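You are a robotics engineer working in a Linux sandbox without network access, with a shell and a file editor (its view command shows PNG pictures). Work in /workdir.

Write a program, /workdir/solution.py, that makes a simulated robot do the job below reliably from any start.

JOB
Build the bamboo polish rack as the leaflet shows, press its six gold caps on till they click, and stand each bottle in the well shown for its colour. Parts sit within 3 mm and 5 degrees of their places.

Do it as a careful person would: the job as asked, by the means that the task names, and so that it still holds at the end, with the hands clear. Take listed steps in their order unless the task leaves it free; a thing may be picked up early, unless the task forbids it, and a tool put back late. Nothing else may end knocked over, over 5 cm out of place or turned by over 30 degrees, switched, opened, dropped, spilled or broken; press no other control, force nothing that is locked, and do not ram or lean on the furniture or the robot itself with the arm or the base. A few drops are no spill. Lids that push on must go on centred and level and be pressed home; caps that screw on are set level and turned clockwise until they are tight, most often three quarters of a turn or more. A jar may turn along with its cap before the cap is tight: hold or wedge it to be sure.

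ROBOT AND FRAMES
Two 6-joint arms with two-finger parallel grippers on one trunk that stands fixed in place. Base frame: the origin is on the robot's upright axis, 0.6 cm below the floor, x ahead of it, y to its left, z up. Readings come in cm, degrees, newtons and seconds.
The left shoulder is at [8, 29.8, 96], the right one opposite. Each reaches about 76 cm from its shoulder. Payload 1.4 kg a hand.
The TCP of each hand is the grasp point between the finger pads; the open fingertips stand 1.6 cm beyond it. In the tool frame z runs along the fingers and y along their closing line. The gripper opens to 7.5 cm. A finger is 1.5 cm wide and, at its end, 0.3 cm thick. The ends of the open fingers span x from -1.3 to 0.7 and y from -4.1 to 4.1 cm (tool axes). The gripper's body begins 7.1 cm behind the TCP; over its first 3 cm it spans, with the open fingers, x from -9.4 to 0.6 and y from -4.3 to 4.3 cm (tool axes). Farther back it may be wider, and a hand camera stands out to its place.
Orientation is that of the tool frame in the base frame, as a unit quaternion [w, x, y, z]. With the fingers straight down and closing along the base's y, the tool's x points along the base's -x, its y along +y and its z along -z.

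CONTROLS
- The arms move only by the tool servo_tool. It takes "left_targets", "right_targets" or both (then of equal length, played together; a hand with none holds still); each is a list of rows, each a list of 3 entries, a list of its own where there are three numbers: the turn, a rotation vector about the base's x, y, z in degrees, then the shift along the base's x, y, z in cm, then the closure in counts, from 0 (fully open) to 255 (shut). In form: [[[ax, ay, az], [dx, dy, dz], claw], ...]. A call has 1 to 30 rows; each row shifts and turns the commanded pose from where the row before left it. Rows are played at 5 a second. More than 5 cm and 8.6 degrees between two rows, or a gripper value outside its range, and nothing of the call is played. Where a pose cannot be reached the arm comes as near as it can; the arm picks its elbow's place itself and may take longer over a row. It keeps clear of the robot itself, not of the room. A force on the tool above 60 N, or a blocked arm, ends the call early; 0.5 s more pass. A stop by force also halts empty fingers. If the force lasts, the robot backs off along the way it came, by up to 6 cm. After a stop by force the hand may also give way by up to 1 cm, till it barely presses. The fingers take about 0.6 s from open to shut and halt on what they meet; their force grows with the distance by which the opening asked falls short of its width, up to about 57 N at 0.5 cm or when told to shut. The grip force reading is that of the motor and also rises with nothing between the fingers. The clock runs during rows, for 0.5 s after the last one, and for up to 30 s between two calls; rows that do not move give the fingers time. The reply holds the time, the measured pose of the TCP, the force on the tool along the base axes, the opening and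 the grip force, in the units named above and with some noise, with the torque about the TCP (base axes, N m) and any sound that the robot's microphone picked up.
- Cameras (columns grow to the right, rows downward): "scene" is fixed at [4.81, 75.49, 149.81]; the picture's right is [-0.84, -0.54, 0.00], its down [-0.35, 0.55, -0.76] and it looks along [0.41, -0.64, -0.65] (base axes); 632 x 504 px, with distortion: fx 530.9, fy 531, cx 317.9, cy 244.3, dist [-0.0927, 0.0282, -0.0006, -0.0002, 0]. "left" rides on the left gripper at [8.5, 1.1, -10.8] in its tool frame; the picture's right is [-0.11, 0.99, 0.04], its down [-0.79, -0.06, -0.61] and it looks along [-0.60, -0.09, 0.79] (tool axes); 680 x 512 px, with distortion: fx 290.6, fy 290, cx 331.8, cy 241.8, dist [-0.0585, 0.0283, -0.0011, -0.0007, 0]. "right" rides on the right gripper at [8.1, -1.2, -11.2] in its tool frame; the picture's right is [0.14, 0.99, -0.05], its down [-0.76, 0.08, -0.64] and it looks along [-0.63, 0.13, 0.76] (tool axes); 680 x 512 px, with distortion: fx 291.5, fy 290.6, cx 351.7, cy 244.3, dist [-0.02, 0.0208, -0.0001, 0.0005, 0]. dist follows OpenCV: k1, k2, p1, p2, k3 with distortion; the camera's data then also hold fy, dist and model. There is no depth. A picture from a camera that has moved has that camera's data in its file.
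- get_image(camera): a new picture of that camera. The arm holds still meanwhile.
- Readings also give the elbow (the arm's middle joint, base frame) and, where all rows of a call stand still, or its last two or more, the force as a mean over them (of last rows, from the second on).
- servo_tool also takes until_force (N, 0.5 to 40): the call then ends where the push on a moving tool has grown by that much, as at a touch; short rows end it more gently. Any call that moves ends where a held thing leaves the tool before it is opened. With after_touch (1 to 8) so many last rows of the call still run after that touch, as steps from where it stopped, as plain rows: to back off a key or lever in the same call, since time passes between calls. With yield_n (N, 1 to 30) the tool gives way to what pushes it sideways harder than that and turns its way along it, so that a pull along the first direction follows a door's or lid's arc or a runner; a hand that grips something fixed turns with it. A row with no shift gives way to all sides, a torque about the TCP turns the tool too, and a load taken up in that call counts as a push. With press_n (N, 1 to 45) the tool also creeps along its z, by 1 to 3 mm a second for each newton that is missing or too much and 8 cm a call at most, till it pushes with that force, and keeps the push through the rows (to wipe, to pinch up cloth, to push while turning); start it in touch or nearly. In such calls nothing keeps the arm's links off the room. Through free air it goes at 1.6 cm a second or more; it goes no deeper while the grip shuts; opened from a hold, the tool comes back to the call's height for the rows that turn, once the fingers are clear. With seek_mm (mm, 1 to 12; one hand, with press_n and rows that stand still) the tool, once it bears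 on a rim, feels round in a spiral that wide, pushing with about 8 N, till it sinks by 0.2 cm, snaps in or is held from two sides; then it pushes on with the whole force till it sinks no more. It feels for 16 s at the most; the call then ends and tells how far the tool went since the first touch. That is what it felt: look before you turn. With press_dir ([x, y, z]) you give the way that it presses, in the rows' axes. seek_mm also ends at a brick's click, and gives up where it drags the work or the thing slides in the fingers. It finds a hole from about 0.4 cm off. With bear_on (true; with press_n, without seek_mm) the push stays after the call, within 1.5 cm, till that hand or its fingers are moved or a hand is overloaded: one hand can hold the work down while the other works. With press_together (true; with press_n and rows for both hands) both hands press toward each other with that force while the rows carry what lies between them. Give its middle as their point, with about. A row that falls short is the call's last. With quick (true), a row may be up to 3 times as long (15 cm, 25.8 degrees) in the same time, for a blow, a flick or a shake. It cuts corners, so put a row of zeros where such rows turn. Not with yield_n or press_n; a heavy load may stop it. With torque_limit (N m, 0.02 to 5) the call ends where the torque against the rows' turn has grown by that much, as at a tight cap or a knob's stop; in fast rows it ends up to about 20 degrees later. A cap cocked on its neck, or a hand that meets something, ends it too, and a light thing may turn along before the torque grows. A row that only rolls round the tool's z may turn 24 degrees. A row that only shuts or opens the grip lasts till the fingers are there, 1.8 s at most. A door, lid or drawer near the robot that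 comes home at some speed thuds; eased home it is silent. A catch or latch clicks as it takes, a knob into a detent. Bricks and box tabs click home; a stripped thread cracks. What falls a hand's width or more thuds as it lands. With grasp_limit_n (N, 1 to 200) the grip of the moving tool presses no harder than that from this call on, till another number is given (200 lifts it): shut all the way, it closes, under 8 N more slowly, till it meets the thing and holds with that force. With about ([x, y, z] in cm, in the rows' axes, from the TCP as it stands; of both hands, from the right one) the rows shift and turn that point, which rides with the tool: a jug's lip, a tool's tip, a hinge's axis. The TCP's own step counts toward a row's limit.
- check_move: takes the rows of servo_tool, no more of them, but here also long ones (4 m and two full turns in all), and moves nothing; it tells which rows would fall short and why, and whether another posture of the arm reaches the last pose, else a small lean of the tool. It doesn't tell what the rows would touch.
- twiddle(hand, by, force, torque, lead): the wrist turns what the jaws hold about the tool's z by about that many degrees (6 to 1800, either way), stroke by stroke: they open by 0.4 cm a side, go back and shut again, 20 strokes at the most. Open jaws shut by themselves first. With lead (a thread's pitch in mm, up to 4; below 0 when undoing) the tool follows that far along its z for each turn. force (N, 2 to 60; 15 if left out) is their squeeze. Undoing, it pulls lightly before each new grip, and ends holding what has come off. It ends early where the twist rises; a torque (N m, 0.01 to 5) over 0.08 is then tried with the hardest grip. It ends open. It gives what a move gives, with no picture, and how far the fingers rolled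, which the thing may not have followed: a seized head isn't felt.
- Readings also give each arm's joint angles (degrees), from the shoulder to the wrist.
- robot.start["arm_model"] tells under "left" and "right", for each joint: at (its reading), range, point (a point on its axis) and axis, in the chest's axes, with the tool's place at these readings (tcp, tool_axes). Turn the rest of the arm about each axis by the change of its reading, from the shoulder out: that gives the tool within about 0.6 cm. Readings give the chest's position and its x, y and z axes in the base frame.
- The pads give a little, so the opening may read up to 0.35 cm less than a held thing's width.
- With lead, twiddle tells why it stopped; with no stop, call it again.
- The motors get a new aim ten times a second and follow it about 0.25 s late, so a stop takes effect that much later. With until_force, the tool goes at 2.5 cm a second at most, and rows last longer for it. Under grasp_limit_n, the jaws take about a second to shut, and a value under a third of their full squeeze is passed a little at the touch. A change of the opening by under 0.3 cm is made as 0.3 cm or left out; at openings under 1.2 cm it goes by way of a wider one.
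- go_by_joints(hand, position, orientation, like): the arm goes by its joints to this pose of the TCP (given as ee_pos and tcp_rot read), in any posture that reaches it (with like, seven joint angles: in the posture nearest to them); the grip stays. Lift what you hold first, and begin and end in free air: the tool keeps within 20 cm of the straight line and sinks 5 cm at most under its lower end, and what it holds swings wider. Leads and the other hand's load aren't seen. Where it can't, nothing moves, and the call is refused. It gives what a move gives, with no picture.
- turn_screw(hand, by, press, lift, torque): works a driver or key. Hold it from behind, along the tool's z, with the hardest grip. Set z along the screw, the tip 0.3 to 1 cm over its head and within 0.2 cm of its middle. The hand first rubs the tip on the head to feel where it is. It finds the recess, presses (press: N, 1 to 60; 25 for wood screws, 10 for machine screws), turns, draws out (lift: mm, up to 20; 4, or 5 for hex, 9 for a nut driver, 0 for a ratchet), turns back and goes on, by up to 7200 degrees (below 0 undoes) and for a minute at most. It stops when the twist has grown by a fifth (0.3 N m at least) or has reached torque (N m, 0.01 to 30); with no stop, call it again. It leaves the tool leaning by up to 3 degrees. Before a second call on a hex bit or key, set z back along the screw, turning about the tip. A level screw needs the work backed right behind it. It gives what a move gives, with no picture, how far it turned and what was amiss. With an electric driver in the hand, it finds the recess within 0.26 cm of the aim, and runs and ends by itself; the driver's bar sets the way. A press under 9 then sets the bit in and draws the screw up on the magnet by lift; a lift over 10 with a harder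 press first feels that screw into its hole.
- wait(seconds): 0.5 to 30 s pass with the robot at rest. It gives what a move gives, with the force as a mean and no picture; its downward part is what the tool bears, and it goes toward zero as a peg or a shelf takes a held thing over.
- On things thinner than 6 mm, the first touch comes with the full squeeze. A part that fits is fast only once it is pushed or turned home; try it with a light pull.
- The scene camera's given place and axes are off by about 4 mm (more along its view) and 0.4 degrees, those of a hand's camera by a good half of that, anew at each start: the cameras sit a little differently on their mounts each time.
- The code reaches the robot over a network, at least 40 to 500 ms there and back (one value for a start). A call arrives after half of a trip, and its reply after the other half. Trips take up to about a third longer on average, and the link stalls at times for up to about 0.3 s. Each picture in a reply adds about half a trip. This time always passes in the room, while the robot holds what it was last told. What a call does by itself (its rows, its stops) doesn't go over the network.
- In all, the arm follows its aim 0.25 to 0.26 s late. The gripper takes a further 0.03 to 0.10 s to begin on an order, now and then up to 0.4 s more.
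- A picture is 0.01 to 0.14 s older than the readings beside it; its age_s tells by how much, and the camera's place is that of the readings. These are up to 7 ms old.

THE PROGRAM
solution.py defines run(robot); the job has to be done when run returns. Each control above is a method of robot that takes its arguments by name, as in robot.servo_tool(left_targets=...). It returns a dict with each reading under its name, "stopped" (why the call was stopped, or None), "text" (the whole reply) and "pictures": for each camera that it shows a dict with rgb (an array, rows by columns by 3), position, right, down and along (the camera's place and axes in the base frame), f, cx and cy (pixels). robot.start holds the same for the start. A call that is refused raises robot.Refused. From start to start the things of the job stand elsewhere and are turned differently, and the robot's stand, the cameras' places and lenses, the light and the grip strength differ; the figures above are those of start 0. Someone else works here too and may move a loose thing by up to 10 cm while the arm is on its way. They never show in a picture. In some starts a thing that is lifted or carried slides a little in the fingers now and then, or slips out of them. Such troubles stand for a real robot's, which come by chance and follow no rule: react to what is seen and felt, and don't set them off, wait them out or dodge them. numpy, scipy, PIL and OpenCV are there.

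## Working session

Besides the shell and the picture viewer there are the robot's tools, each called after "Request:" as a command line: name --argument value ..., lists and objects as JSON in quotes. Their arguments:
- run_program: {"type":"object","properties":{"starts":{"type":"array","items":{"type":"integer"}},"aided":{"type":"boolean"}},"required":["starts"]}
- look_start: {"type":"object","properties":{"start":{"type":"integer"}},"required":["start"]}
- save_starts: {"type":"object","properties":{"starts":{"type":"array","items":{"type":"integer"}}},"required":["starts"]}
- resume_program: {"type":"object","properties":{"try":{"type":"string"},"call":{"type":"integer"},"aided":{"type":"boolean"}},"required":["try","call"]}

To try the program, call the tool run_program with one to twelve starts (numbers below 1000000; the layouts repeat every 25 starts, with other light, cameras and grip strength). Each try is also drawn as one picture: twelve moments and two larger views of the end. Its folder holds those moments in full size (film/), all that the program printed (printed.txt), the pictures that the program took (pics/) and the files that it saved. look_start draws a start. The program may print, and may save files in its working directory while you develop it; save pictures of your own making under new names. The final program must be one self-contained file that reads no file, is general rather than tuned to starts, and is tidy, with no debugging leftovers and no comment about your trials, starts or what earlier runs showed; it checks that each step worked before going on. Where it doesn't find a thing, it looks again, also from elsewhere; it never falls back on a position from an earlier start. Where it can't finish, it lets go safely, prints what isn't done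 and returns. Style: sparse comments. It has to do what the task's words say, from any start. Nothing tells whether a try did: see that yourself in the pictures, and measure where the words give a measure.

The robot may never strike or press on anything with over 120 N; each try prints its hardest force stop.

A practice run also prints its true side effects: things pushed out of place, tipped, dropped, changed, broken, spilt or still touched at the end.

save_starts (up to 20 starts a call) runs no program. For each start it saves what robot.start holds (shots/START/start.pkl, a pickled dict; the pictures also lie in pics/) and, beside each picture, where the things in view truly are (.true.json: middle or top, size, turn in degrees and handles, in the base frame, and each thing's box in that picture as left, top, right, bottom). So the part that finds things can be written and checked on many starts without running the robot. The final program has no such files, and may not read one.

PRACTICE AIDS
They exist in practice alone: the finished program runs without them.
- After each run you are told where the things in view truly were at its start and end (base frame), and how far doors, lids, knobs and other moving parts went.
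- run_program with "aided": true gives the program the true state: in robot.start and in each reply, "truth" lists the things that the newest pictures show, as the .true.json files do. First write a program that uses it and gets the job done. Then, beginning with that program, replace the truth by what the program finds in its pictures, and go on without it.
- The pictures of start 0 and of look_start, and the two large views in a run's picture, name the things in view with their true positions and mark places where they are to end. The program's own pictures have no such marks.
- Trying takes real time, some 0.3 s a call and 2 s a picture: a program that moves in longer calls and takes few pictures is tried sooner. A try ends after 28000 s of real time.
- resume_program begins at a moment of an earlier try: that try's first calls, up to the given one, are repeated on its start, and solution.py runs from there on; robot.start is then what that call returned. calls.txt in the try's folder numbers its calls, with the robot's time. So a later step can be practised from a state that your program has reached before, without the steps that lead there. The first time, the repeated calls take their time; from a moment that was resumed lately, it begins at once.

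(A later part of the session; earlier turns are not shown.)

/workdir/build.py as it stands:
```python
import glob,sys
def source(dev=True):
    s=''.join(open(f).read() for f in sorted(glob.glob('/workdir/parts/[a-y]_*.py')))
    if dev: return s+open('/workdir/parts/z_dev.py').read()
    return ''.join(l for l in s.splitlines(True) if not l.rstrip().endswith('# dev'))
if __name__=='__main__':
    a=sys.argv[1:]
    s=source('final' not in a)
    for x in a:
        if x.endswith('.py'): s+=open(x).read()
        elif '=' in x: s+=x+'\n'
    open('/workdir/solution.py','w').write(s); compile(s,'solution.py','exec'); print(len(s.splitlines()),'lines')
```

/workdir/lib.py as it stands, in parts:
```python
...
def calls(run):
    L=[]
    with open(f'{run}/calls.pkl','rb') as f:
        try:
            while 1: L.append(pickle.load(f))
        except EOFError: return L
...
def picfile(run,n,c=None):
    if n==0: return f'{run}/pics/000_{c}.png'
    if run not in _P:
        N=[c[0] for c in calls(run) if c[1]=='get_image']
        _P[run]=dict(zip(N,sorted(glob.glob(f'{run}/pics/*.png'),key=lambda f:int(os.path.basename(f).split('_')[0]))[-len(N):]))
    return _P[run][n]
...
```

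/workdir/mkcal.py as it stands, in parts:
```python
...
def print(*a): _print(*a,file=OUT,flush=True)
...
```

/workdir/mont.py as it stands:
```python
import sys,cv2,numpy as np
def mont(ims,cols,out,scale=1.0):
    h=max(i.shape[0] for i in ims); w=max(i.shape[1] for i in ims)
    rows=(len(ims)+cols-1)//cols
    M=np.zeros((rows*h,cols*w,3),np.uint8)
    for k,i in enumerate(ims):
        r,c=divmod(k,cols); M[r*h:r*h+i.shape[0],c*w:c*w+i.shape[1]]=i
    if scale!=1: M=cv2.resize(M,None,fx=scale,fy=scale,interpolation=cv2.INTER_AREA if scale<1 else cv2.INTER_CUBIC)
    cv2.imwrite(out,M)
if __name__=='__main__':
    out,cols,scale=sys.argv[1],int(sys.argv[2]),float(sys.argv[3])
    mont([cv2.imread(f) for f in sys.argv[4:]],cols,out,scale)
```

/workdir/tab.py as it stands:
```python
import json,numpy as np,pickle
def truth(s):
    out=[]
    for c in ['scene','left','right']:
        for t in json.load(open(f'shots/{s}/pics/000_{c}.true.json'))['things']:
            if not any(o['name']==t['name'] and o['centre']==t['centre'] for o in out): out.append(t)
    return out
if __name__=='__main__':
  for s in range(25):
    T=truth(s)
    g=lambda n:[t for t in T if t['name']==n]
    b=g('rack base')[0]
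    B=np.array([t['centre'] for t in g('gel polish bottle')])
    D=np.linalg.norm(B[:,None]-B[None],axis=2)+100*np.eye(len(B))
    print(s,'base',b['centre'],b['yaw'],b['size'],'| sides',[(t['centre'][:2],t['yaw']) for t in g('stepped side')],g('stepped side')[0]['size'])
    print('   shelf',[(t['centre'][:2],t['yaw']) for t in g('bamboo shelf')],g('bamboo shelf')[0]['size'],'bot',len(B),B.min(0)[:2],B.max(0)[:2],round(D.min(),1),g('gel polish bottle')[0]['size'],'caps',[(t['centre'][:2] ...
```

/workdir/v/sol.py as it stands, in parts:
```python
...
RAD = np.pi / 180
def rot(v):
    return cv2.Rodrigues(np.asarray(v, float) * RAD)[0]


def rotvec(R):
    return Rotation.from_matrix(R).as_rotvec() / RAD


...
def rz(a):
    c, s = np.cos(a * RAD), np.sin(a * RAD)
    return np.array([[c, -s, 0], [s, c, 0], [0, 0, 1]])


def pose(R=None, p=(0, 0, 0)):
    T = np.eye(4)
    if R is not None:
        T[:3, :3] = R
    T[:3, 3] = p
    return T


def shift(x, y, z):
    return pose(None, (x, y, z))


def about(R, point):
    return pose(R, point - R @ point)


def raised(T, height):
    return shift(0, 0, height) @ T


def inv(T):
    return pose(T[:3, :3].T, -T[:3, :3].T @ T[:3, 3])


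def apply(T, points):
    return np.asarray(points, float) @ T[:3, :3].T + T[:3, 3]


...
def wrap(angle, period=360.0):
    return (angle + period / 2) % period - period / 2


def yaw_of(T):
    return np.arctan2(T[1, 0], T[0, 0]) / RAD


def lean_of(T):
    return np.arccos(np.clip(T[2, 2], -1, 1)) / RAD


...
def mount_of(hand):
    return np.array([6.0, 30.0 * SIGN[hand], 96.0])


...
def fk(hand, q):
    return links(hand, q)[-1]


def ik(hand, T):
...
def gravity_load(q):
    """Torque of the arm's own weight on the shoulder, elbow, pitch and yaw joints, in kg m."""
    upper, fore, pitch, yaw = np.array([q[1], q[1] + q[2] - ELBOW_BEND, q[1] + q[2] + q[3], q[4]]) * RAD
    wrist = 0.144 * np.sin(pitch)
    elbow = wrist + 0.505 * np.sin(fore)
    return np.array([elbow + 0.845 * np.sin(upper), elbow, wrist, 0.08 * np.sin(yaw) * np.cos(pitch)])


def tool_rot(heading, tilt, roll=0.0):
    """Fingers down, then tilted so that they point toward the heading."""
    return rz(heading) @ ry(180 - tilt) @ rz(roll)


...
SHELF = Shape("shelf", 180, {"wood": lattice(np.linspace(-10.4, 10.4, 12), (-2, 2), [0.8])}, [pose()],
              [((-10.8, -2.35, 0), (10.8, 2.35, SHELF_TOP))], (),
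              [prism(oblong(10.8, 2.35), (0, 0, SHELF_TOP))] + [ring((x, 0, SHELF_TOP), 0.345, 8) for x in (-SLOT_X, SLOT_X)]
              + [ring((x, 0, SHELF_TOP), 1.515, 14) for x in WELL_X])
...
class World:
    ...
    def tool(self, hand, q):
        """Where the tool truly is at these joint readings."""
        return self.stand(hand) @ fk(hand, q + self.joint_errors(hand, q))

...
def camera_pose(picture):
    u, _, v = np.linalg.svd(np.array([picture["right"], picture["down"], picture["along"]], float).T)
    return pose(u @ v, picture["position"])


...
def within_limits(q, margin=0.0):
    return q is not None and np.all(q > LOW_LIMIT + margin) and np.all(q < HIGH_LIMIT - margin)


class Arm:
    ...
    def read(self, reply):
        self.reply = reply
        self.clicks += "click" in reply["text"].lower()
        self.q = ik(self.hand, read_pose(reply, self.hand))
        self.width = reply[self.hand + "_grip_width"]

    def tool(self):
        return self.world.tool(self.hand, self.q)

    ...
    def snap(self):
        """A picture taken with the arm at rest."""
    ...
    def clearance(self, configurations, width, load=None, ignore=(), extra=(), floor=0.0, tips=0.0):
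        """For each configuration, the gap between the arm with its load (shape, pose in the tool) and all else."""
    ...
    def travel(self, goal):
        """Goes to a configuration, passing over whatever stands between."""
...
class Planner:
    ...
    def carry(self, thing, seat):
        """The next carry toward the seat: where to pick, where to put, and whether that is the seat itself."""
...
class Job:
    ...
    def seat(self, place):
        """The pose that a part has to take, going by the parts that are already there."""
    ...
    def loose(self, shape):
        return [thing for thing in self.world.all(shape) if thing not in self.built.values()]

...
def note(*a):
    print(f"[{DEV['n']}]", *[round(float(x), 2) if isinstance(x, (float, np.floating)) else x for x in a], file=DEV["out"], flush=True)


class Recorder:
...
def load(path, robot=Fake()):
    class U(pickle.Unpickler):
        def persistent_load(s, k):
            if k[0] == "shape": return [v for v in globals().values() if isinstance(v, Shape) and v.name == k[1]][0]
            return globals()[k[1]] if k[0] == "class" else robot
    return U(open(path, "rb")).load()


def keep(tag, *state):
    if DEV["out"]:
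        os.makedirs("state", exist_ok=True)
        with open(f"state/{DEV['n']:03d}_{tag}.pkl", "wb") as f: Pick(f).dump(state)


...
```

```bash
cd /workdir && cat > x_cal.py <<'E'
def run(robot):
    robot = Recorder(robot, 103); job = load('/workdir/runs/017_start10/state/103_step.pkl', robot)[0]; w = job.world
    thing = min(job.loose(SHELF), key=lambda t: t.local[0, 3])
    pick, put, final = job.planner.carry(thing, job.seat((SHELF, 0)))
    job.pick(thing, pick); arm = pick.arm; keep('held', job)
    rnd = np.random.default_rng(1); Q = []
    for az, tilt, roll, z in ((0, 5, 0, 82), (0, 5, 0, 94), (0, 5, 0, 104), (0, 30, 0, 84), (20, 5, 0, 90), (40, 5, -40, 90), (40, 25, -40, 92), (55, 5, 0, 92), (-10, 0, 40, 90)):
        L = []
        for r in np.arange(16, 66, 0.5):
            q = ik('right', pose(tool_rot(az, tilt, roll), mount_of('right') + rz(az) @ (r, 0, z - 96)))
            if within_limits(q, 1) and q[3] < 79 and arm.clearance([q], arm.width, (SHELF, thing.local))[0] > 2.5 and (not L or np.abs(q - L[-1]).max() > 6): L.append(q)
        Q += L if len(Q) == 0 or not L or abs(Q[-1][1] - L[0][1]) < abs(Q[-1][1] - L[-1][1]) else L[::-1]
    note(len(Q))
    for k, q in enumerate(Q):
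        arm.travel(q); arm.snap()
E
python3 build.py x_cal.py
```

```text
1837 lines
```

Request:
resume_program --try "017_start10" --call 103 --aided true

```text
start 10: the program ran to its end; ended at 387 s after 217 calls; force stops 0; side effects: rack shelf is still touched; picture: runs/020_start10/film.png
truly, at the start (base frame, cm): rack base middle [39.8, -3.5, 75.0], turned -100.0 degrees; stepped side middle [44.3, 24.0, 79.4], turned 169.0 degrees; stepped side middle [49.1, 23.1, 79.4], turned 169.0 degrees; bamboo shelf middle [24.2, -31.9, 74.8], turned -90.0 degrees; gel polish bottle middle [29.6, 34.2, 77.5], turned -10.0 degrees; gel polish bottle middle [21.5, 30.4, 77.5], turned 23.0 degrees; gel polish bottle middle [29.3, 39.3, 77.5], turned -132.0 degrees; bamboo shelf middle [31.3, -31.5, 74.8], turned -86.0 degrees; gel polish bottle middle [43.3, 38.1, 77.5], turned -38.0 degrees; gel polish bottle middle [36.5, 39.9, 77.5], turned -50.0 degrees; gel polish bottle middle [24.9, 11.6, 77.5], turned 15.0 degrees; bamboo shelf middle [39.1, -32.5, 74.8], turned -78.0 degrees; gel polish bottle middle [21.3, 19.5, 77.5], turned 19.0 degrees; gel polish bottle middle [24.0, 24.6, 77.5], turned 85.0 degrees; gel polish bottle middle [32.2, 15.4, 77.5], turned -63.0 degrees; locking cap middle [51.5, -21.4, 74.9], turned 32.0 degrees
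truly, at the end (base frame, cm): rack base middle [40.3, -3.6, 75.0], turned -100.0 degrees; stepped side middle [38.6, -12.3, 79.6], turned -100.0 degrees; stepped side middle [41.8, 5.2, 79.6], turned -100.0 degrees; bamboo shelf middle [21.8, -32.1, 88.7], turned -50.0 degrees; gel polish bottle middle [29.6, 34.2, 77.5], turned -10.0 degrees; gel polish bottle middle [21.5, 30.4, 77.5], turned 23.0 degrees; bamboo shelf middle [31.3, -31.5, 74.8], turned -86.0 degrees; gel polish bottle middle [43.3, 38.1, 77.5], turned -38.0 degrees; gel polish bottle middle [24.9, 11.6, 77.5], turned 15.0 degrees; bamboo shelf middle [39.1, -32.5, 74.8], turned -78.0 degrees; gel polish bottle middle [21.3, 19.5, 77.5], turned 19.0 degrees; gel polish bottle middle [24.0, 24.6, 77.5], turned 85.0 degrees; gel polish bottle middle [32.2, 15.4, 77.5], turned -63.0 degrees; locking cap middle [51.5, -21.4, 74.9], turned 32.0 degrees; locking cap middle [47.5, -24.1, 74.9], turned 106.0 degrees; locking cap middle [67.7, -34.0, 74.9], turned 5.0 degrees
```

```bash
cd /workdir && cat > t28.py <<'E'
from lib import *
run='runs/020_start10'; C=calls(run)
j=load(glob.glob(run+'/state/*held.pkl')[0])[0]; w=j.world; arm=j.bench.arms['right']; L=arm.held.local; w.x[w.ARM['right']][w.PLAY]=0
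D=[]
for (n,name,kw,r),(n0,_,_,r0) in zip(C[1:],C):
    if name!='get_image' or n<112: continue
    p=r['pictures']['right']; q=ik('right',camera_pose(p)@inv(w.brackets['right']))
    T=raised(w.tool('right',q)@L,w.x[0]); c=apply(T,(0,0,.6*w.scale))
    t=min([t for t in r['truth'] if t['name']=='bamboo shelf'],key=lambda t:np.linalg.norm(t['centre']-c))
    D.append((n,q,t)); print(n,q.round(0),'err',t['centre']-c,'yaw',round(wrap(t['yaw']-yaw_of(T),180),1),'tilt',t['tilt'],round(lean_of(T),1),'vs read',t['centre']-apply(fk('right',q)@L,(0,0,.6*w.scale)))
pickle.dump(D,open('v/D.pkl','wb'))
E
python3 t28.py
```

```text
112 [  0.   8. 135.  32.   0.   0.] err [ 0.41 -0.03  0.19] yaw 0.2 tilt 2 1.8 vs read [-0.18 -0.11  0.04]
114 [  0.  14. 128.  34.   0.   0.] err [0.41 0.08 0.19] yaw 0.2 tilt 2 1.9 vs read [-0.19  0.01  0.05]
116 [  0.  19. 120.  36.   0.   0.] err [0.45 0.06 0.11] yaw 0.2 tilt 2 1.9 vs read [-0.17 -0.02 -0.01]
118 [  0.  23. 114.  38.   0.   0.] err [0.42 0.1  0.19] yaw 0.2 tilt 2 1.9 vs read [-0.2   0.02  0.06]
120 [  0.  28. 107.  40.   0.   0.] err [0.45 0.15 0.17] yaw 0.2 tilt 2 1.8 vs read [-0.19  0.06  0.03]
122 [  0.  32. 100.  43.   0.   0.] err [0.41 0.08 0.17] yaw 0.1 tilt 2 1.9 vs read [-0.23 -0.02  0.03]
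123 [  0.  32. 100.  43.   0.   0.] err [0.4  0.17 0.17] yaw 0.2 tilt 2 1.9 vs read [-0.25  0.09  0.02]
124 [  0.  32. 100.  43.   0.   0.] err [0.4  0.17 0.17] yaw 0.2 tilt 2 1.9 vs read [-0.25  0.09  0.02]
126 [ 0. 36. 94. 45.  0.  0.] err [0.45 0.15 0.19] yaw 0.2 tilt 2 1.9 vs read [-0.2   0.06  0.04]
128 [-0. 40. 87. 48. -0. -0.] err [0.42 0.16 0.11] yaw 0.3 tilt 2 1.6 vs read [-0.24  0.07 -0.04]
130 [ 0. 45. 78. 52. -0.  0.] err [0.19 0.18 0.15] yaw 0.3 tilt 2 1.6 vs read [-0.47  0.08 -0.02]
132 [-0. 48. 72. 55. -0.  0.] err [0.02 0.01 0.03] yaw 0.3 tilt 2 1.7 vs read [-0.65 -0.08 -0.16]
134 [ 0. 52. 65. 58. -0.  0.] err [-0.31  0.05 -0.05] yaw 0.3 tilt 2 1.6 vs read [-0.99 -0.05 -0.25]
136 [ 0. 57. 57. 62. -0.  0.] err [-0.6  -0.04 -0.08] yaw 0.2 tilt 2 1.9 vs read [-1.27 -0.15 -0.28]
137 [ 0. 57. 57. 62. -0.  0.] err [-0.62 -0.01 -0.06] yaw 0.3 tilt 2 1.9 vs read [-1.29 -0.12 -0.26]
139 [ 0. 60. 50. 65. -0.  0.] err [-0.85 -0.03 -0.1 ] yaw 0.3 tilt 2 1.9 vs read [-1.52 -0.13 -0.31]
141 [-0. 41. 58. 77. -0. -0.] err [-0.15 -0.06 -0.08] yaw 0.3 tilt 2 1.9 vs read [-0.84 -0.08 -0.24]
143 [-0. 37. 65. 74. -0. -0.] err [ 0.07 -0.12  0.01] yaw 0.3 tilt 2 1.9 vs read [-0.62 -0.13 -0.14]
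145 [-0. 32. 72. 71. -0. -0.] err [ 0.39 -0.02  0.08] yaw 0.2 tilt 2 1.8 vs read [-0.3  -0.04 -0.07]
147 [-0. 27. 79. 69. -0. -0.] err [ 0.4  -0.03  0.02] yaw 0.2 tilt 2 1.8 vs read [-0.3  -0.04 -0.12]
149 [-0. 23. 86. 67. -0. -0.] err [ 0.49 -0.07  0.08] yaw 0.2 tilt 2 1.7 vs read [-0.21 -0.09 -0.05]
151 [-0. 18. 92. 65. -0. -0.] err [ 0.44 -0.04  0.05] yaw 0.3 tilt 2 1.7 vs read [-0.26 -0.05 -0.08]
153 [-0. 13. 99. 64. -0. -0.] err [ 0.44 -0.08  0.04] yaw 0.2 tilt 2 1.7 vs read [-0.25 -0.09 -0.09]
155 [ -0.   7. 105.  63.  -0.  -0.] err [ 0.46 -0.1   0.07] yaw 0.2 tilt 2 1.7 vs read [-0.23 -0.11 -0.07]
157 [ -0.   1. 112.  62.  -0.  -0.] err [ 0.51 -0.12  0.09] yaw 0.2 tilt 2 1.6 vs read [-0.18 -0.13 -0.05]
159 [  0.  -6. 119.  63.  -0.   0.] err [ 0.51 -0.06  0.08] yaw 0.2 tilt 2 1.6 vs read [-0.18 -0.07 -0.08]
161 [ -0. -13. 124.  63.  -0.  -0.] err [ 0.54 -0.1   0.04] yaw 0.3 tilt 2 1.6 vs read [-0.15 -0.09 -0.14]
163 [ -0. -19. 129.  65.  -0.  -0.] err [ 0.51 -0.1   0.05] yaw 0.2 tilt 2 1.6 vs read [-0.17 -0.08 -0.14]
165 [  0. -11. 151.  10.   0.   0.] err [0.41 0.04 0.08] yaw 0.3 tilt 24 24.3 vs read [-0.17 -0.04 -1.2 ]
167 [  0.  -5. 146.   9.   0.   1.] err [0.4  0.04 0.15] yaw 0.2 tilt 24 24.7 vs read [-0.2  -0.06 -1.13]
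169 [ -0.  31. 101.  19.  -0.  -0.] err [0.31 0.22 0.17] yaw 0.1 tilt 24 24.2 vs read [-0.36  0.14 -1.14]
171 [-0. 34. 94. 21. -0. -0.] err [0.28 0.16 0.17] yaw 0.1 tilt 24 24.1 vs read [-0.4   0.07 -1.15]
173 [-0. 39. 87. 24. -0. -0.] err [0.34 0.18 0.23] yaw 0.1 tilt 24 24.0 vs read [-0.34  0.09 -1.11]
175 [-0. 43. 80. 27. -0. -0.] err [0.19 0.17 0.15] yaw 0.1 tilt 24 24.0 vs read [-0.5   0.07 -1.2 ]
177 [20. 51. 48. 75.  0.  0.] err [-0.7  -0.25 -0.03] yaw 0.0 tilt 2 2.2 vs read [-1.06 -1.24 -0.38]
179 [20. 48. 54. 73.  0.  0.] err [-0.51 -0.09 -0.02] yaw 0.1 tilt 2 2.3 vs read [-0.87 -1.08 -0.32]
181 [20. 43. 62. 69.  0.  0.] err [-0.2  -0.    0.04] yaw 0.2 tilt 2 2.2 vs read [-0.56 -0.99 -0.25]
183 [20. 39. 70. 66.  0.  0.] err [0.06 0.04 0.09] yaw 0.2 tilt 2 2.2 vs read [-0.3  -0.94 -0.18]
185 [20. 36. 75. 64.  0.  0.] err [0.27 0.13 0.11] yaw 0.2 tilt 2 2.1 vs read [-0.09 -0.85 -0.15]
187 [20. 31. 83. 61.  0. -0.] err [0.35 0.14 0.11] yaw 0.1 tilt 2 2.1 vs read [-0.01 -0.84 -0.14]
189 [20. 26. 89. 59.  0.  0.] err [0.32 0.1  0.12] yaw 0.1 tilt 2 2.1 vs read [-0.04 -0.88 -0.11]
191 [20. 22. 96. 57.  0. -0.] err [0.4  0.11 0.09] yaw 0.1 tilt 2 2.1 vs read [ 0.04 -0.86 -0.13]
193 [ 20.  17. 103.  55.   0.  -0.] err [0.39 0.07 0.05] yaw 0.2 tilt 2 2.1 vs read [ 0.03 -0.88 -0.16]
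195 [ 20.  11. 110.  54.   0.  -0.] err [0.42 0.06 0.15] yaw 0.1 tilt 2 2.0 vs read [ 0.07 -0.9  -0.06]
197 [ 20.   6. 116.  53.   0.   0.] err [ 0.4  -0.03  0.15] yaw 0.1 tilt 2 2.0 vs read [ 0.05 -0.99 -0.05]
199 [ 20.  -0. 122.  53.   0.   0.] err [0.39 0.05 0.1 ] yaw 0.2 tilt 2 2.0 vs read [ 0.05 -0.91 -0.1 ]
201 [ 48. -13. 134.  54.   1. -32.] err [ 0.31 -0.11  0.19] yaw 0.6 tilt 3 2.9 vs read [ 0.86 -2.02 -0.11]
203 [ 47.  -5. 128.  52.   1. -33.] err [0.28 0.02 0.17] yaw 0.2 tilt 3 2.8 vs read [ 0.8  -1.88 -0.13]
205 [ 46.   1. 121.  52.   1. -34.] err [0.32 0.1  0.08] yaw 0.2 tilt 3 2.8 vs read [ 0.8  -1.79 -0.24]
207 [ 45.   8. 114.  53.   1. -35.] err [0.28 0.09 0.12] yaw 0.2 tilt 3 2.8 vs read [ 0.74 -1.78 -0.2 ]
209 [ 45.  13. 108.  54.   1. -35.] err [0.34 0.05 0.15] yaw 0.3 tilt 3 2.7 vs read [ 0.79 -1.82 -0.2 ]
211 [ 45.  18. 102.  55.   1. -35.] err [0.3  0.15 0.19] yaw 0.3 tilt 3 2.7 vs read [ 0.74 -1.72 -0.17]
213 [ 44.  23.  94.  57.   1. -36.] err [0.26 0.17 0.17] yaw 0.3 tilt 3 2.8 vs read [ 0.68 -1.69 -0.22]
215 [ 44.  27.  88.  60.   0. -36.] err [0.25 0.12 0.19] yaw 0.3 tilt 3 2.7 vs read [ 0.66 -1.74 -0.23]
217 [ 44.  32.  81.  62.   1. -36.] err [0.3  0.09 0.13] yaw 0.3 tilt 3 2.7 vs read [ 0.7  -1.77 -0.3 ]
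219 [ 44.  37.  73.  65.   0. -36.] err [0.3  0.08 0.14] yaw 0.3 tilt 3 2.7 vs read [ 0.7  -1.78 -0.33]
221 [ 43.  41.  67.  67.  -0. -37.] err [0.3  0.13 0.17] yaw 0.2 tilt 3 2.4 vs read [ 0.69 -1.72 -0.31]
223 [ 43.  45.  60.  70.   0. -37.] err [0.08 0.04 0.15] yaw 0.1 tilt 3 2.4 vs read [ 0.47 -1.82 -0.36]
225 [ 43.  50.  52.  74.   0. -37.] err [-0.21 -0.2   0.13] yaw 0.1 tilt 3 2.5 vs read [ 0.17 -2.05 -0.41]
227 [ 43.  53.  45.  77.   0. -37.] err [-0.48 -0.24  0.05] yaw 0.1 tilt 3 2.6 vs read [-0.1  -2.09 -0.5 ]
229 [ 43.  61.  28.  66.   1. -37.] err [-1.32 -0.4  -0.19] yaw -0.3 tilt 18 18.4 vs read [-0.97 -2.26 -1.76]
231 [ 43.  57.  36.  63.   1. -37.] err [-0.99 -0.29 -0.1 ] yaw -0.1 tilt 18 18.5 vs read [-0.64 -2.16 -1.67]
233 [ 43.  53.  43.  59.   1. -37.] err [-0.67 -0.16 -0.02] yaw 0.1 tilt 18 18.1 vs read [-0.32 -2.04 -1.55]
235 [ 43.  49.  51.  56.   1. -37.] err [-0.44  0.03  0.04] yaw 0.6 tilt 18 18.4 vs read [-0.08 -1.84 -1.48]
237 [ 44.  44.  60.  52.   1. -37.] err [-0.07  0.13  0.12] yaw 0.7 tilt 18 18.5 vs read [ 0.28 -1.75 -1.38]
239 [ 44.  40.  66.  49.   1. -37.] err [0.11 0.16 0.1 ] yaw 0.6 tilt 18 18.6 vs read [ 0.47 -1.71 -1.37]
241 [ 44.  36.  73.  47.   1. -37.] err [0.19 0.16 0.15] yaw 0.6 tilt 18 18.6 vs read [ 0.55 -1.72 -1.29]
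243 [ 44.  30.  81.  43.   1. -37.] err [0.19 0.15 0.18] yaw 0.5 tilt 19 19.3 vs read [ 0.55 -1.72 -1.26]
245 [ 44.  26.  88.  41.   2. -37.] err [0.25 0.1  0.18] yaw 0.5 tilt 19 19.3 vs read [ 0.62 -1.77 -1.23]
247 [ 44.  21.  94.  39.   2. -36.] err [0.25 0.05 0.13] yaw 0.4 tilt 19 19.4 vs read [ 0.62 -1.82 -1.25]
249 [ 44.  16. 101.  37.   2. -36.] err [0.24 0.04 0.13] yaw 0.4 tilt 19 19.1 vs read [ 0.62 -1.83 -1.19]
251 [ 45.  11. 108.  36.   2. -36.] err [ 0.27 -0.03  0.11] yaw 0.4 tilt 19 19.0 vs read [ 0.67 -1.92 -1.18]
253 [ 45.   6. 114.  35.   2. -35.] err [0.28 0.01 0.15] yaw 0.4 tilt 19 19.1 vs read [ 0.7  -1.88 -1.12]
255 [ 46.  -0. 120.  35.   3. -35.] err [ 0.32 -0.01  0.12] yaw 0.7 tilt 19 19.7 vs read [ 0.76 -1.9  -1.14]
257 [ 46.  -7. 126.  36.   3. -34.] err [ 0.29 -0.03  0.11] yaw -0.2 tilt 19 19.4 vs read [ 0.74 -1.93 -1.12]
258 [ 46.  -7. 126.  36.   3. -34.] err [ 0.29 -0.03  0.11] yaw -0.2 tilt 19 19.4 vs read [ 0.75 -1.93 -1.11]
260 [ 47. -14. 132.  37.   3. -34.] err [ 0.27 -0.03  0.11] yaw 0.3 tilt 19 19.5 vs read [ 0.76 -1.95 -1.1 ]
262 [ 48. -20. 137.  38.   3. -33.] err [ 0.32 -0.07  0.13] yaw 0.2 tilt 19 19.7 vs read [ 0.85 -2.01 -1.07]
264 [ 49. -26. 140.  41.   4. -32.] err [ 0.25 -0.07  0.14] yaw 0.2 tilt 19 19.8 vs read [ 0.83 -2.03 -1.05]
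266 [ 51. -33. 143.  45.   5. -30.] err [0.22 0.03 0.12] yaw 0.3 tilt 20 20.2 vs read [ 0.87 -1.96 -1.06]
268 [ 55. -18. 133.  60.   0.   0.] err [ 0.26 -0.1   0.17] yaw 0.2 tilt 3 2.5 vs read [ 1.11 -2.18 -0.18]
270 [ 55. -11. 128.  58.   0.  -0.] err [ 0.32 -0.09  0.21] yaw 0.1 tilt 3 2.5 vs read [ 1.16 -2.18 -0.14]
272 [ 55.  -5. 122.  57.   0.  -0.] err [ 0.36 -0.1   0.12] yaw 0.1 tilt 3 2.5 vs read [ 1.19 -2.19 -0.25]
274 [ 55.   2. 116.  57.   0.   0.] err [ 0.37 -0.05  0.12] yaw 0.2 tilt 2 2.4 vs read [ 1.22 -2.15 -0.29]
276 [ 55.   8. 109.  58.  -0.  -0.] err [ 0.33 -0.01  0.14] yaw 0.3 tilt 2 2.3 vs read [ 1.17 -2.11 -0.29]
278 [ 55.  13. 102.  59.  -0.  -0.] err [ 0.35 -0.09  0.18] yaw 0.2 tilt 2 2.3 vs read [ 1.19 -2.19 -0.28]
280 [55. 19. 95. 61.  0. -0.] err [0.34 0.   0.14] yaw 0.2 tilt 3 2.7 vs read [ 1.19 -2.1  -0.32]
282 [55. 23. 90. 62.  0. -0.] err [0.38 0.01 0.19] yaw 0.1 tilt 3 2.5 vs read [ 1.23 -2.1  -0.3 ]
284 [55. 28. 83. 64.  0.  0.] err [ 0.39 -0.01  0.16] yaw 0.1 tilt 3 2.6 vs read [ 1.25 -2.13 -0.37]
286 [55. 32. 76. 67.  0.  0.] err [ 0.34 -0.02  0.12] yaw 0.2 tilt 3 2.5 vs read [ 1.19 -2.13 -0.44]
288 [55. 36. 70. 69.  0. -0.] err [0.34 0.06 0.14] yaw 0.3 tilt 3 2.5 vs read [ 1.19 -2.06 -0.45]
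290 [55. 40. 63. 72. -0.  0.] err [ 0.37 -0.02  0.17] yaw 0.3 tilt 3 2.5 vs read [ 1.22 -2.13 -0.44]
292 [55. 45. 56. 75. -0. -0.] err [ 0.33 -0.04  0.16] yaw 0.3 tilt 3 2.5 vs read [ 1.18 -2.16 -0.49]
294 [55. 48. 49. 77.  0. -0.] err [ 0.13 -0.15  0.08] yaw 0.3 tilt 3 2.6 vs read [ 0.98 -2.27 -0.59]
296 [-13.  47.  57.  76.   0.  37.] err [-0.22 -0.07 -0.09] yaw 0.2 tilt 6 6.0 vs read [-0.88  0.52 -0.17]
298 [-13.  43.  64.  73.   0.  36.] err [ 0.12  0.03 -0.01] yaw 0.3 tilt 6 6.3 vs read [-0.52  0.64 -0.06]
300 [-14.  39.  71.  71.   0.  36.] err [0.45 0.08 0.01] yaw 0.3 tilt 6 6.2 vs read [-0.2   0.7  -0.03]
302 [-14.  35.  77.  69.   0.  36.] err [ 0.52  0.07 -0.02] yaw 0.3 tilt 6 6.3 vs read [-0.13  0.69 -0.05]
304 [-14.  30.  85.  65.   0.  36.] err [0.49 0.03 0.07] yaw 0.2 tilt 6 6.0 vs read [-0.16  0.67  0.03]
306 [-14.  26.  91.  63.  -0.  36.] err [0.46 0.03 0.01] yaw 0.3 tilt 6 5.8 vs read [-0.18  0.67 -0.02]
308 [-14.  21.  97.  61.  -0.  35.] err [0.54 0.07 0.05] yaw 0.3 tilt 6 5.8 vs read [-0.1   0.73  0.03]
310 [-15.  16. 105.  59.  -0.  35.] err [0.46 0.05 0.09] yaw 0.3 tilt 6 5.6 vs read [-0.17  0.73  0.06]
312 [-15.  11. 111.  58.  -0.  35.] err [ 0.52 -0.    0.08] yaw 0.3 tilt 6 5.6 vs read [-0.1   0.69  0.05]
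314 [-16.   6. 117.  57.  -0.  34.] err [0.47 0.02 0.08] yaw 0.3 tilt 6 5.6 vs read [-0.14  0.74  0.05]
316 [-17.  -1. 123.  57.  -0.  33.] err [ 0.47 -0.05  0.06] yaw 0.3 tilt 5 5.5 vs read [-0.13  0.71  0.02]
318 [-17.  -8. 130.  58.  -0.  33.] err [ 0.44 -0.09  0.07] yaw 0.2 tilt 5 5.4 vs read [-0.16  0.69  0.01]
320 [-18. -14. 135.  59.  -0.  32.] err [ 0.48 -0.09 -0.  ] yaw 0.3 tilt 5 5.1 vs read [-0.11  0.77 -0.09]
```

```bash
cd /workdir && cat > t29.py <<'E'
from lib import *
from scipy.optimize import least_squares
run='runs/020_start10'; h='right'
j=load(glob.glob(run+'/state/*held.pkl')[0])[0]; w=j.world; arm=j.bench.arms['right']; L=arm.held.local
D=pickle.load(open('v/D.pkl','rb')); Q=np.array([d[1] for d in D]); P=np.array([d[2]['centre'] for d in D])
def jac(q):
    T=fk(h,q); J=np.zeros((6,6))
    for k in range(6):
        U=fk(h,q+1e-4*np.eye(6)[k]); J[:3,k]=(U-T)[:3,3]/1e-4; J[3:,k]=rotvec(U[:3,:3]@T[:3,:3].T)/1e-4
    return J
JI=[np.linalg.inv(jac(q))[:,:3] for q in Q]
x0=w.x[w.ARM[h]]
p0=np.r_[x0[:10],x0[10:12],x0[13:16],apply(L,(0,0,.6*w.scale)),6,0,0,0]
sd=np.r_[.2,.3,.3,.3,.2,.3,.15,.3,1,2,.1,.2,1,1,1,.5,.5,.5,10,.5,.5,.5]
def model(p,o,lin):
    out=[]
    for q,Ji in zip(Q,JI):
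        c=Ji@p[12:15]; k=min(1,p[18]/np.linalg.norm(c,o)); e=p[:6]+np.r_[0,p[6:10]*gravity_load(q),0]
        T=fk(h,q+e+k*c) if lin else shift(*(k*p[12:15]))@fk(h,q+e)
        out.append(apply(shift(*p[19:22])@about(rot(np.r_[p[10:12],0]),mount_of(h))@T,p[15:18]))
    return np.array(out)
for o in (2,np.inf):
  for lin in (0,1):
    r=least_squares(lambda p:np.r_[((model(p,o,lin)-P)/(.04,.06,.04)).ravel(),(p-p0)/sd],p0)
    print(o,lin,round(r.cost),(model(r.x,o,lin)-P).std(0).round(3)*10,'\n',r.x)
print(p0)
E
python3 t29.py
```

```text
2 0 338 [0.66 0.87 0.44] 
 [ 0.02  0.07  0.15  5.44  1.21  0.06  0.71  0.97  3.87  6.98 -0.07 -1.07  2.45  0.26  0.2  -0.12  0.06  1.12 11.59 -0.02  0.08 -0.76]
2 1 298 [0.63 0.85 0.38] 
 [ 0.09  0.18  0.25  5.44  1.53  0.06  0.63  0.72  3.99  6.71 -0.14 -1.08  2.41  0.24  0.29 -0.12  0.06  1.09 12.04  0.06  0.17 -0.75]
inf 0 326 [0.65 0.85 0.44] 
 [ 0.03  0.08  0.15  5.45  1.21  0.06  0.71  0.98  3.87  6.96 -0.07 -1.07  2.42  0.29  0.2  -0.12  0.06  1.12  9.27  0.02  0.05 -0.75]
inf 1 287 [0.61 0.83 0.38] 
 [ 0.1   0.17  0.26  5.43  1.51  0.06  0.63  0.72  3.99  6.7  -0.13 -1.08  2.38  0.25  0.28 -0.12  0.06  1.09  9.59  0.09  0.15 -0.75]
[-0.06  0.04  0.05  5.97  1.29  0.05  0.55  0.11  3.94  6.19 -0.33 -0.88  2.01  0.43 -0.7  -0.06  0.02  1.22  6.    0.    0.    0.  ]
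```

```bash
cd /workdir && cat > t30.py <<'E'
exec(open('t29.py').read().split('JI=')[0])
x0=w.x[w.ARM[h]]
JJ=[jac(q) for q in Q]
p0=np.r_[x0[:10],x0[10:12],x0[13:16],apply(L,(0,0,.6*w.scale)),10,0,0]
sd=np.r_[.2,.3,.3,.5,.3,.3,.3,.5,1,2,.2,.3,1,1,1,.5,.5,.5,10,.3,.2]
dirn=np.sign(np.r_[0,np.diff(Q[:,0])])
def model(p,o,lin,lam=0,at=0):
    out=[]
    for q,J in zip(Q,JJ):
        om=np.r_[p[10:12],p[19]]; t=np.r_[p[12:15]+np.cross(om*RAD,fk(h,q)[:3,3]-mount_of(h)),om]
        e=p[:6]+np.r_[0,p[6:10]*gravity_load(q),0]
        S=np.r_[[.01]*3,[RAD]*3]; Js=S[:,None]*J/RAD
        c=Js.T@np.linalg.solve(Js@Js.T+lam**2*np.eye(6),S*t)/RAD
        k=min(1,p[18]/np.linalg.norm(c,o))
        T=fk(h,q+e+k*c) if lin else shift(*(k*p[12:15]))@about(rot(k*om),mount_of(h))@fk(h,q+e)
        out.append(apply(T,p[15:18]))
    return np.array(out)
for o in (2,np.inf):
  for lin,lam in ((0,0),(1,0),(1,.01),(1,.02)):
    r=least_squares(lambda p:np.r_[((model(p,o,lin,lam)-P)/(.04,.06,.04)).ravel(),(p-p0)/sd],p0)
    E=model(r.x,o,lin,lam)-P; E=np.array([rz(-q[0])@e for q,e in zip(Q,E)])
    print(o,lin,lam,round(r.cost),E.std(0).round(3)*10,'\n',r.x)
    if lin and not lam: print((E[:,0]*100).round().astype(int))
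E
python3 t30.py
```

```text
2 0 0 198 [0.4  0.69 0.38] 
 [-0.33  0.51 -0.02  5.42  1.33  0.05  0.49  1.24  4.5   6.94 -0.03 -1.27  2.42  0.3  -0.45 -0.12  0.03  1.17 10.09  0.59  0.  ]
2 1 0 174 [0.37 0.67 0.31] 
 [-0.28  0.52  0.09  5.24  1.51  0.05  0.48  1.19  3.58  6.53 -0.05 -1.29  2.44  0.34 -0.39 -0.11  0.01  1.1  10.7   0.56  0.  ]
[ 4  3 -1  0 -3  0  1  1 -5 -4  5 -2  5 -1  1 -2 -1  9  6  7 -1  5  5  4 -1  1 -2  2 -4 -3  1  3 -4  6  4  4  5  8  6  0  5 -2  1 -1  4  3  7  1 -6 -2 -3 -7 -5 -1 -2 -2
 -7 -2  1 -5 -4 -3 -5 -4  0  0 -4 -3 -4  0  0  3 -1 -3  0  0  1  0  4 -3  6  3  3 -2 -2  4 -2 -5 -4  0 -6 -2  0 -1 -1 -4 -6 -7 -4  0 -7  1 -6  0 -1  1 -2]
2 1 0.01 168 [0.37 0.66 0.31] 
 [-0.24  0.54  0.1   5.27  1.52  0.05  0.47  1.13  3.7   6.51 -0.05 -1.3   2.45  0.35 -0.39 -0.11  0.02  1.1  10.64  0.52  0.  ]
2 1 0.02 159 [0.4  0.63 0.3 ] 
 [-0.12  0.57  0.14  5.35  1.54  0.05  0.44  0.99  4.09  6.45 -0.05 -1.31  2.47  0.36 -0.39 -0.13  0.02  1.12 10.46  0.38  0.  ]
inf 0 0 192 [0.4  0.68 0.38] 
 [-0.32  0.52 -0.04  5.46  1.39  0.06  0.47  1.23  4.87  6.92 -0.04 -1.26  2.42  0.31 -0.42 -0.13  0.04  1.2   8.52  0.58  0.  ]
inf 1 0 165 [0.35 0.67 0.31] 
 [-0.27  0.54  0.09  5.25  1.55  0.05  0.46  1.18  3.89  6.51 -0.06 -1.27  2.44  0.35 -0.36 -0.11  0.02  1.13  9.02  0.55  0.  ]
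[ 4  3 -1  0 -3  0  1  1 -5 -4  3 -4  4 -1  1 -2 -2  8  4  7 -1  5  5  4  0  1 -1  2 -4 -3  2  4 -4  3  4  3  4  6  6  0  5 -2  1 -1  5  3  7  1 -6 -2 -3 -7 -5 -1 -2 -3
 -7 -1  1 -5 -4 -3 -4 -3  1  0 -4 -3 -4  0  1  3 -1 -3  0  0  1  0  4 -2  6  3  3 -2 -1  4 -2 -4 -3  1 -6 -2  1  1 -1 -3 -6 -7 -4  0 -6  2 -6  0 -1  1 -2]
inf 1 0.01 159 [0.36 0.65 0.3 ] 
 [-0.23  0.55  0.1   5.28  1.56  0.05  0.45  1.13  4.03  6.49 -0.06 -1.27  2.45  0.35 -0.35 -0.12  0.03  1.13  8.97  0.51  0.  ]
inf 1 0.02 154 [0.39 0.63 0.3 ] 
 [-0.1   0.57  0.14  5.33  1.6   0.05  0.41  1.01  4.45  6.43 -0.07 -1.27  2.48  0.37 -0.34 -0.14  0.03  1.15  8.83  0.37  0.  ]
```

```bash
cd /workdir
python3 - <<'E'
from lib import *
run='runs/018_start10'
N=[c[0] for c in calls(run) if c[1]=='get_image' and c[0]>173]; print(N)
I=[]
for n in N[:6]:
    im=cv2.imread(picfile(run,n)); I.append(cv2.resize(im[150:320,270:497],None,fx=3,fy=3,interpolation=cv2.INTER_CUBIC))
mont(I,3,'v/m.png')
E
```

```text
[175, 182, 184, 186, 193]
```

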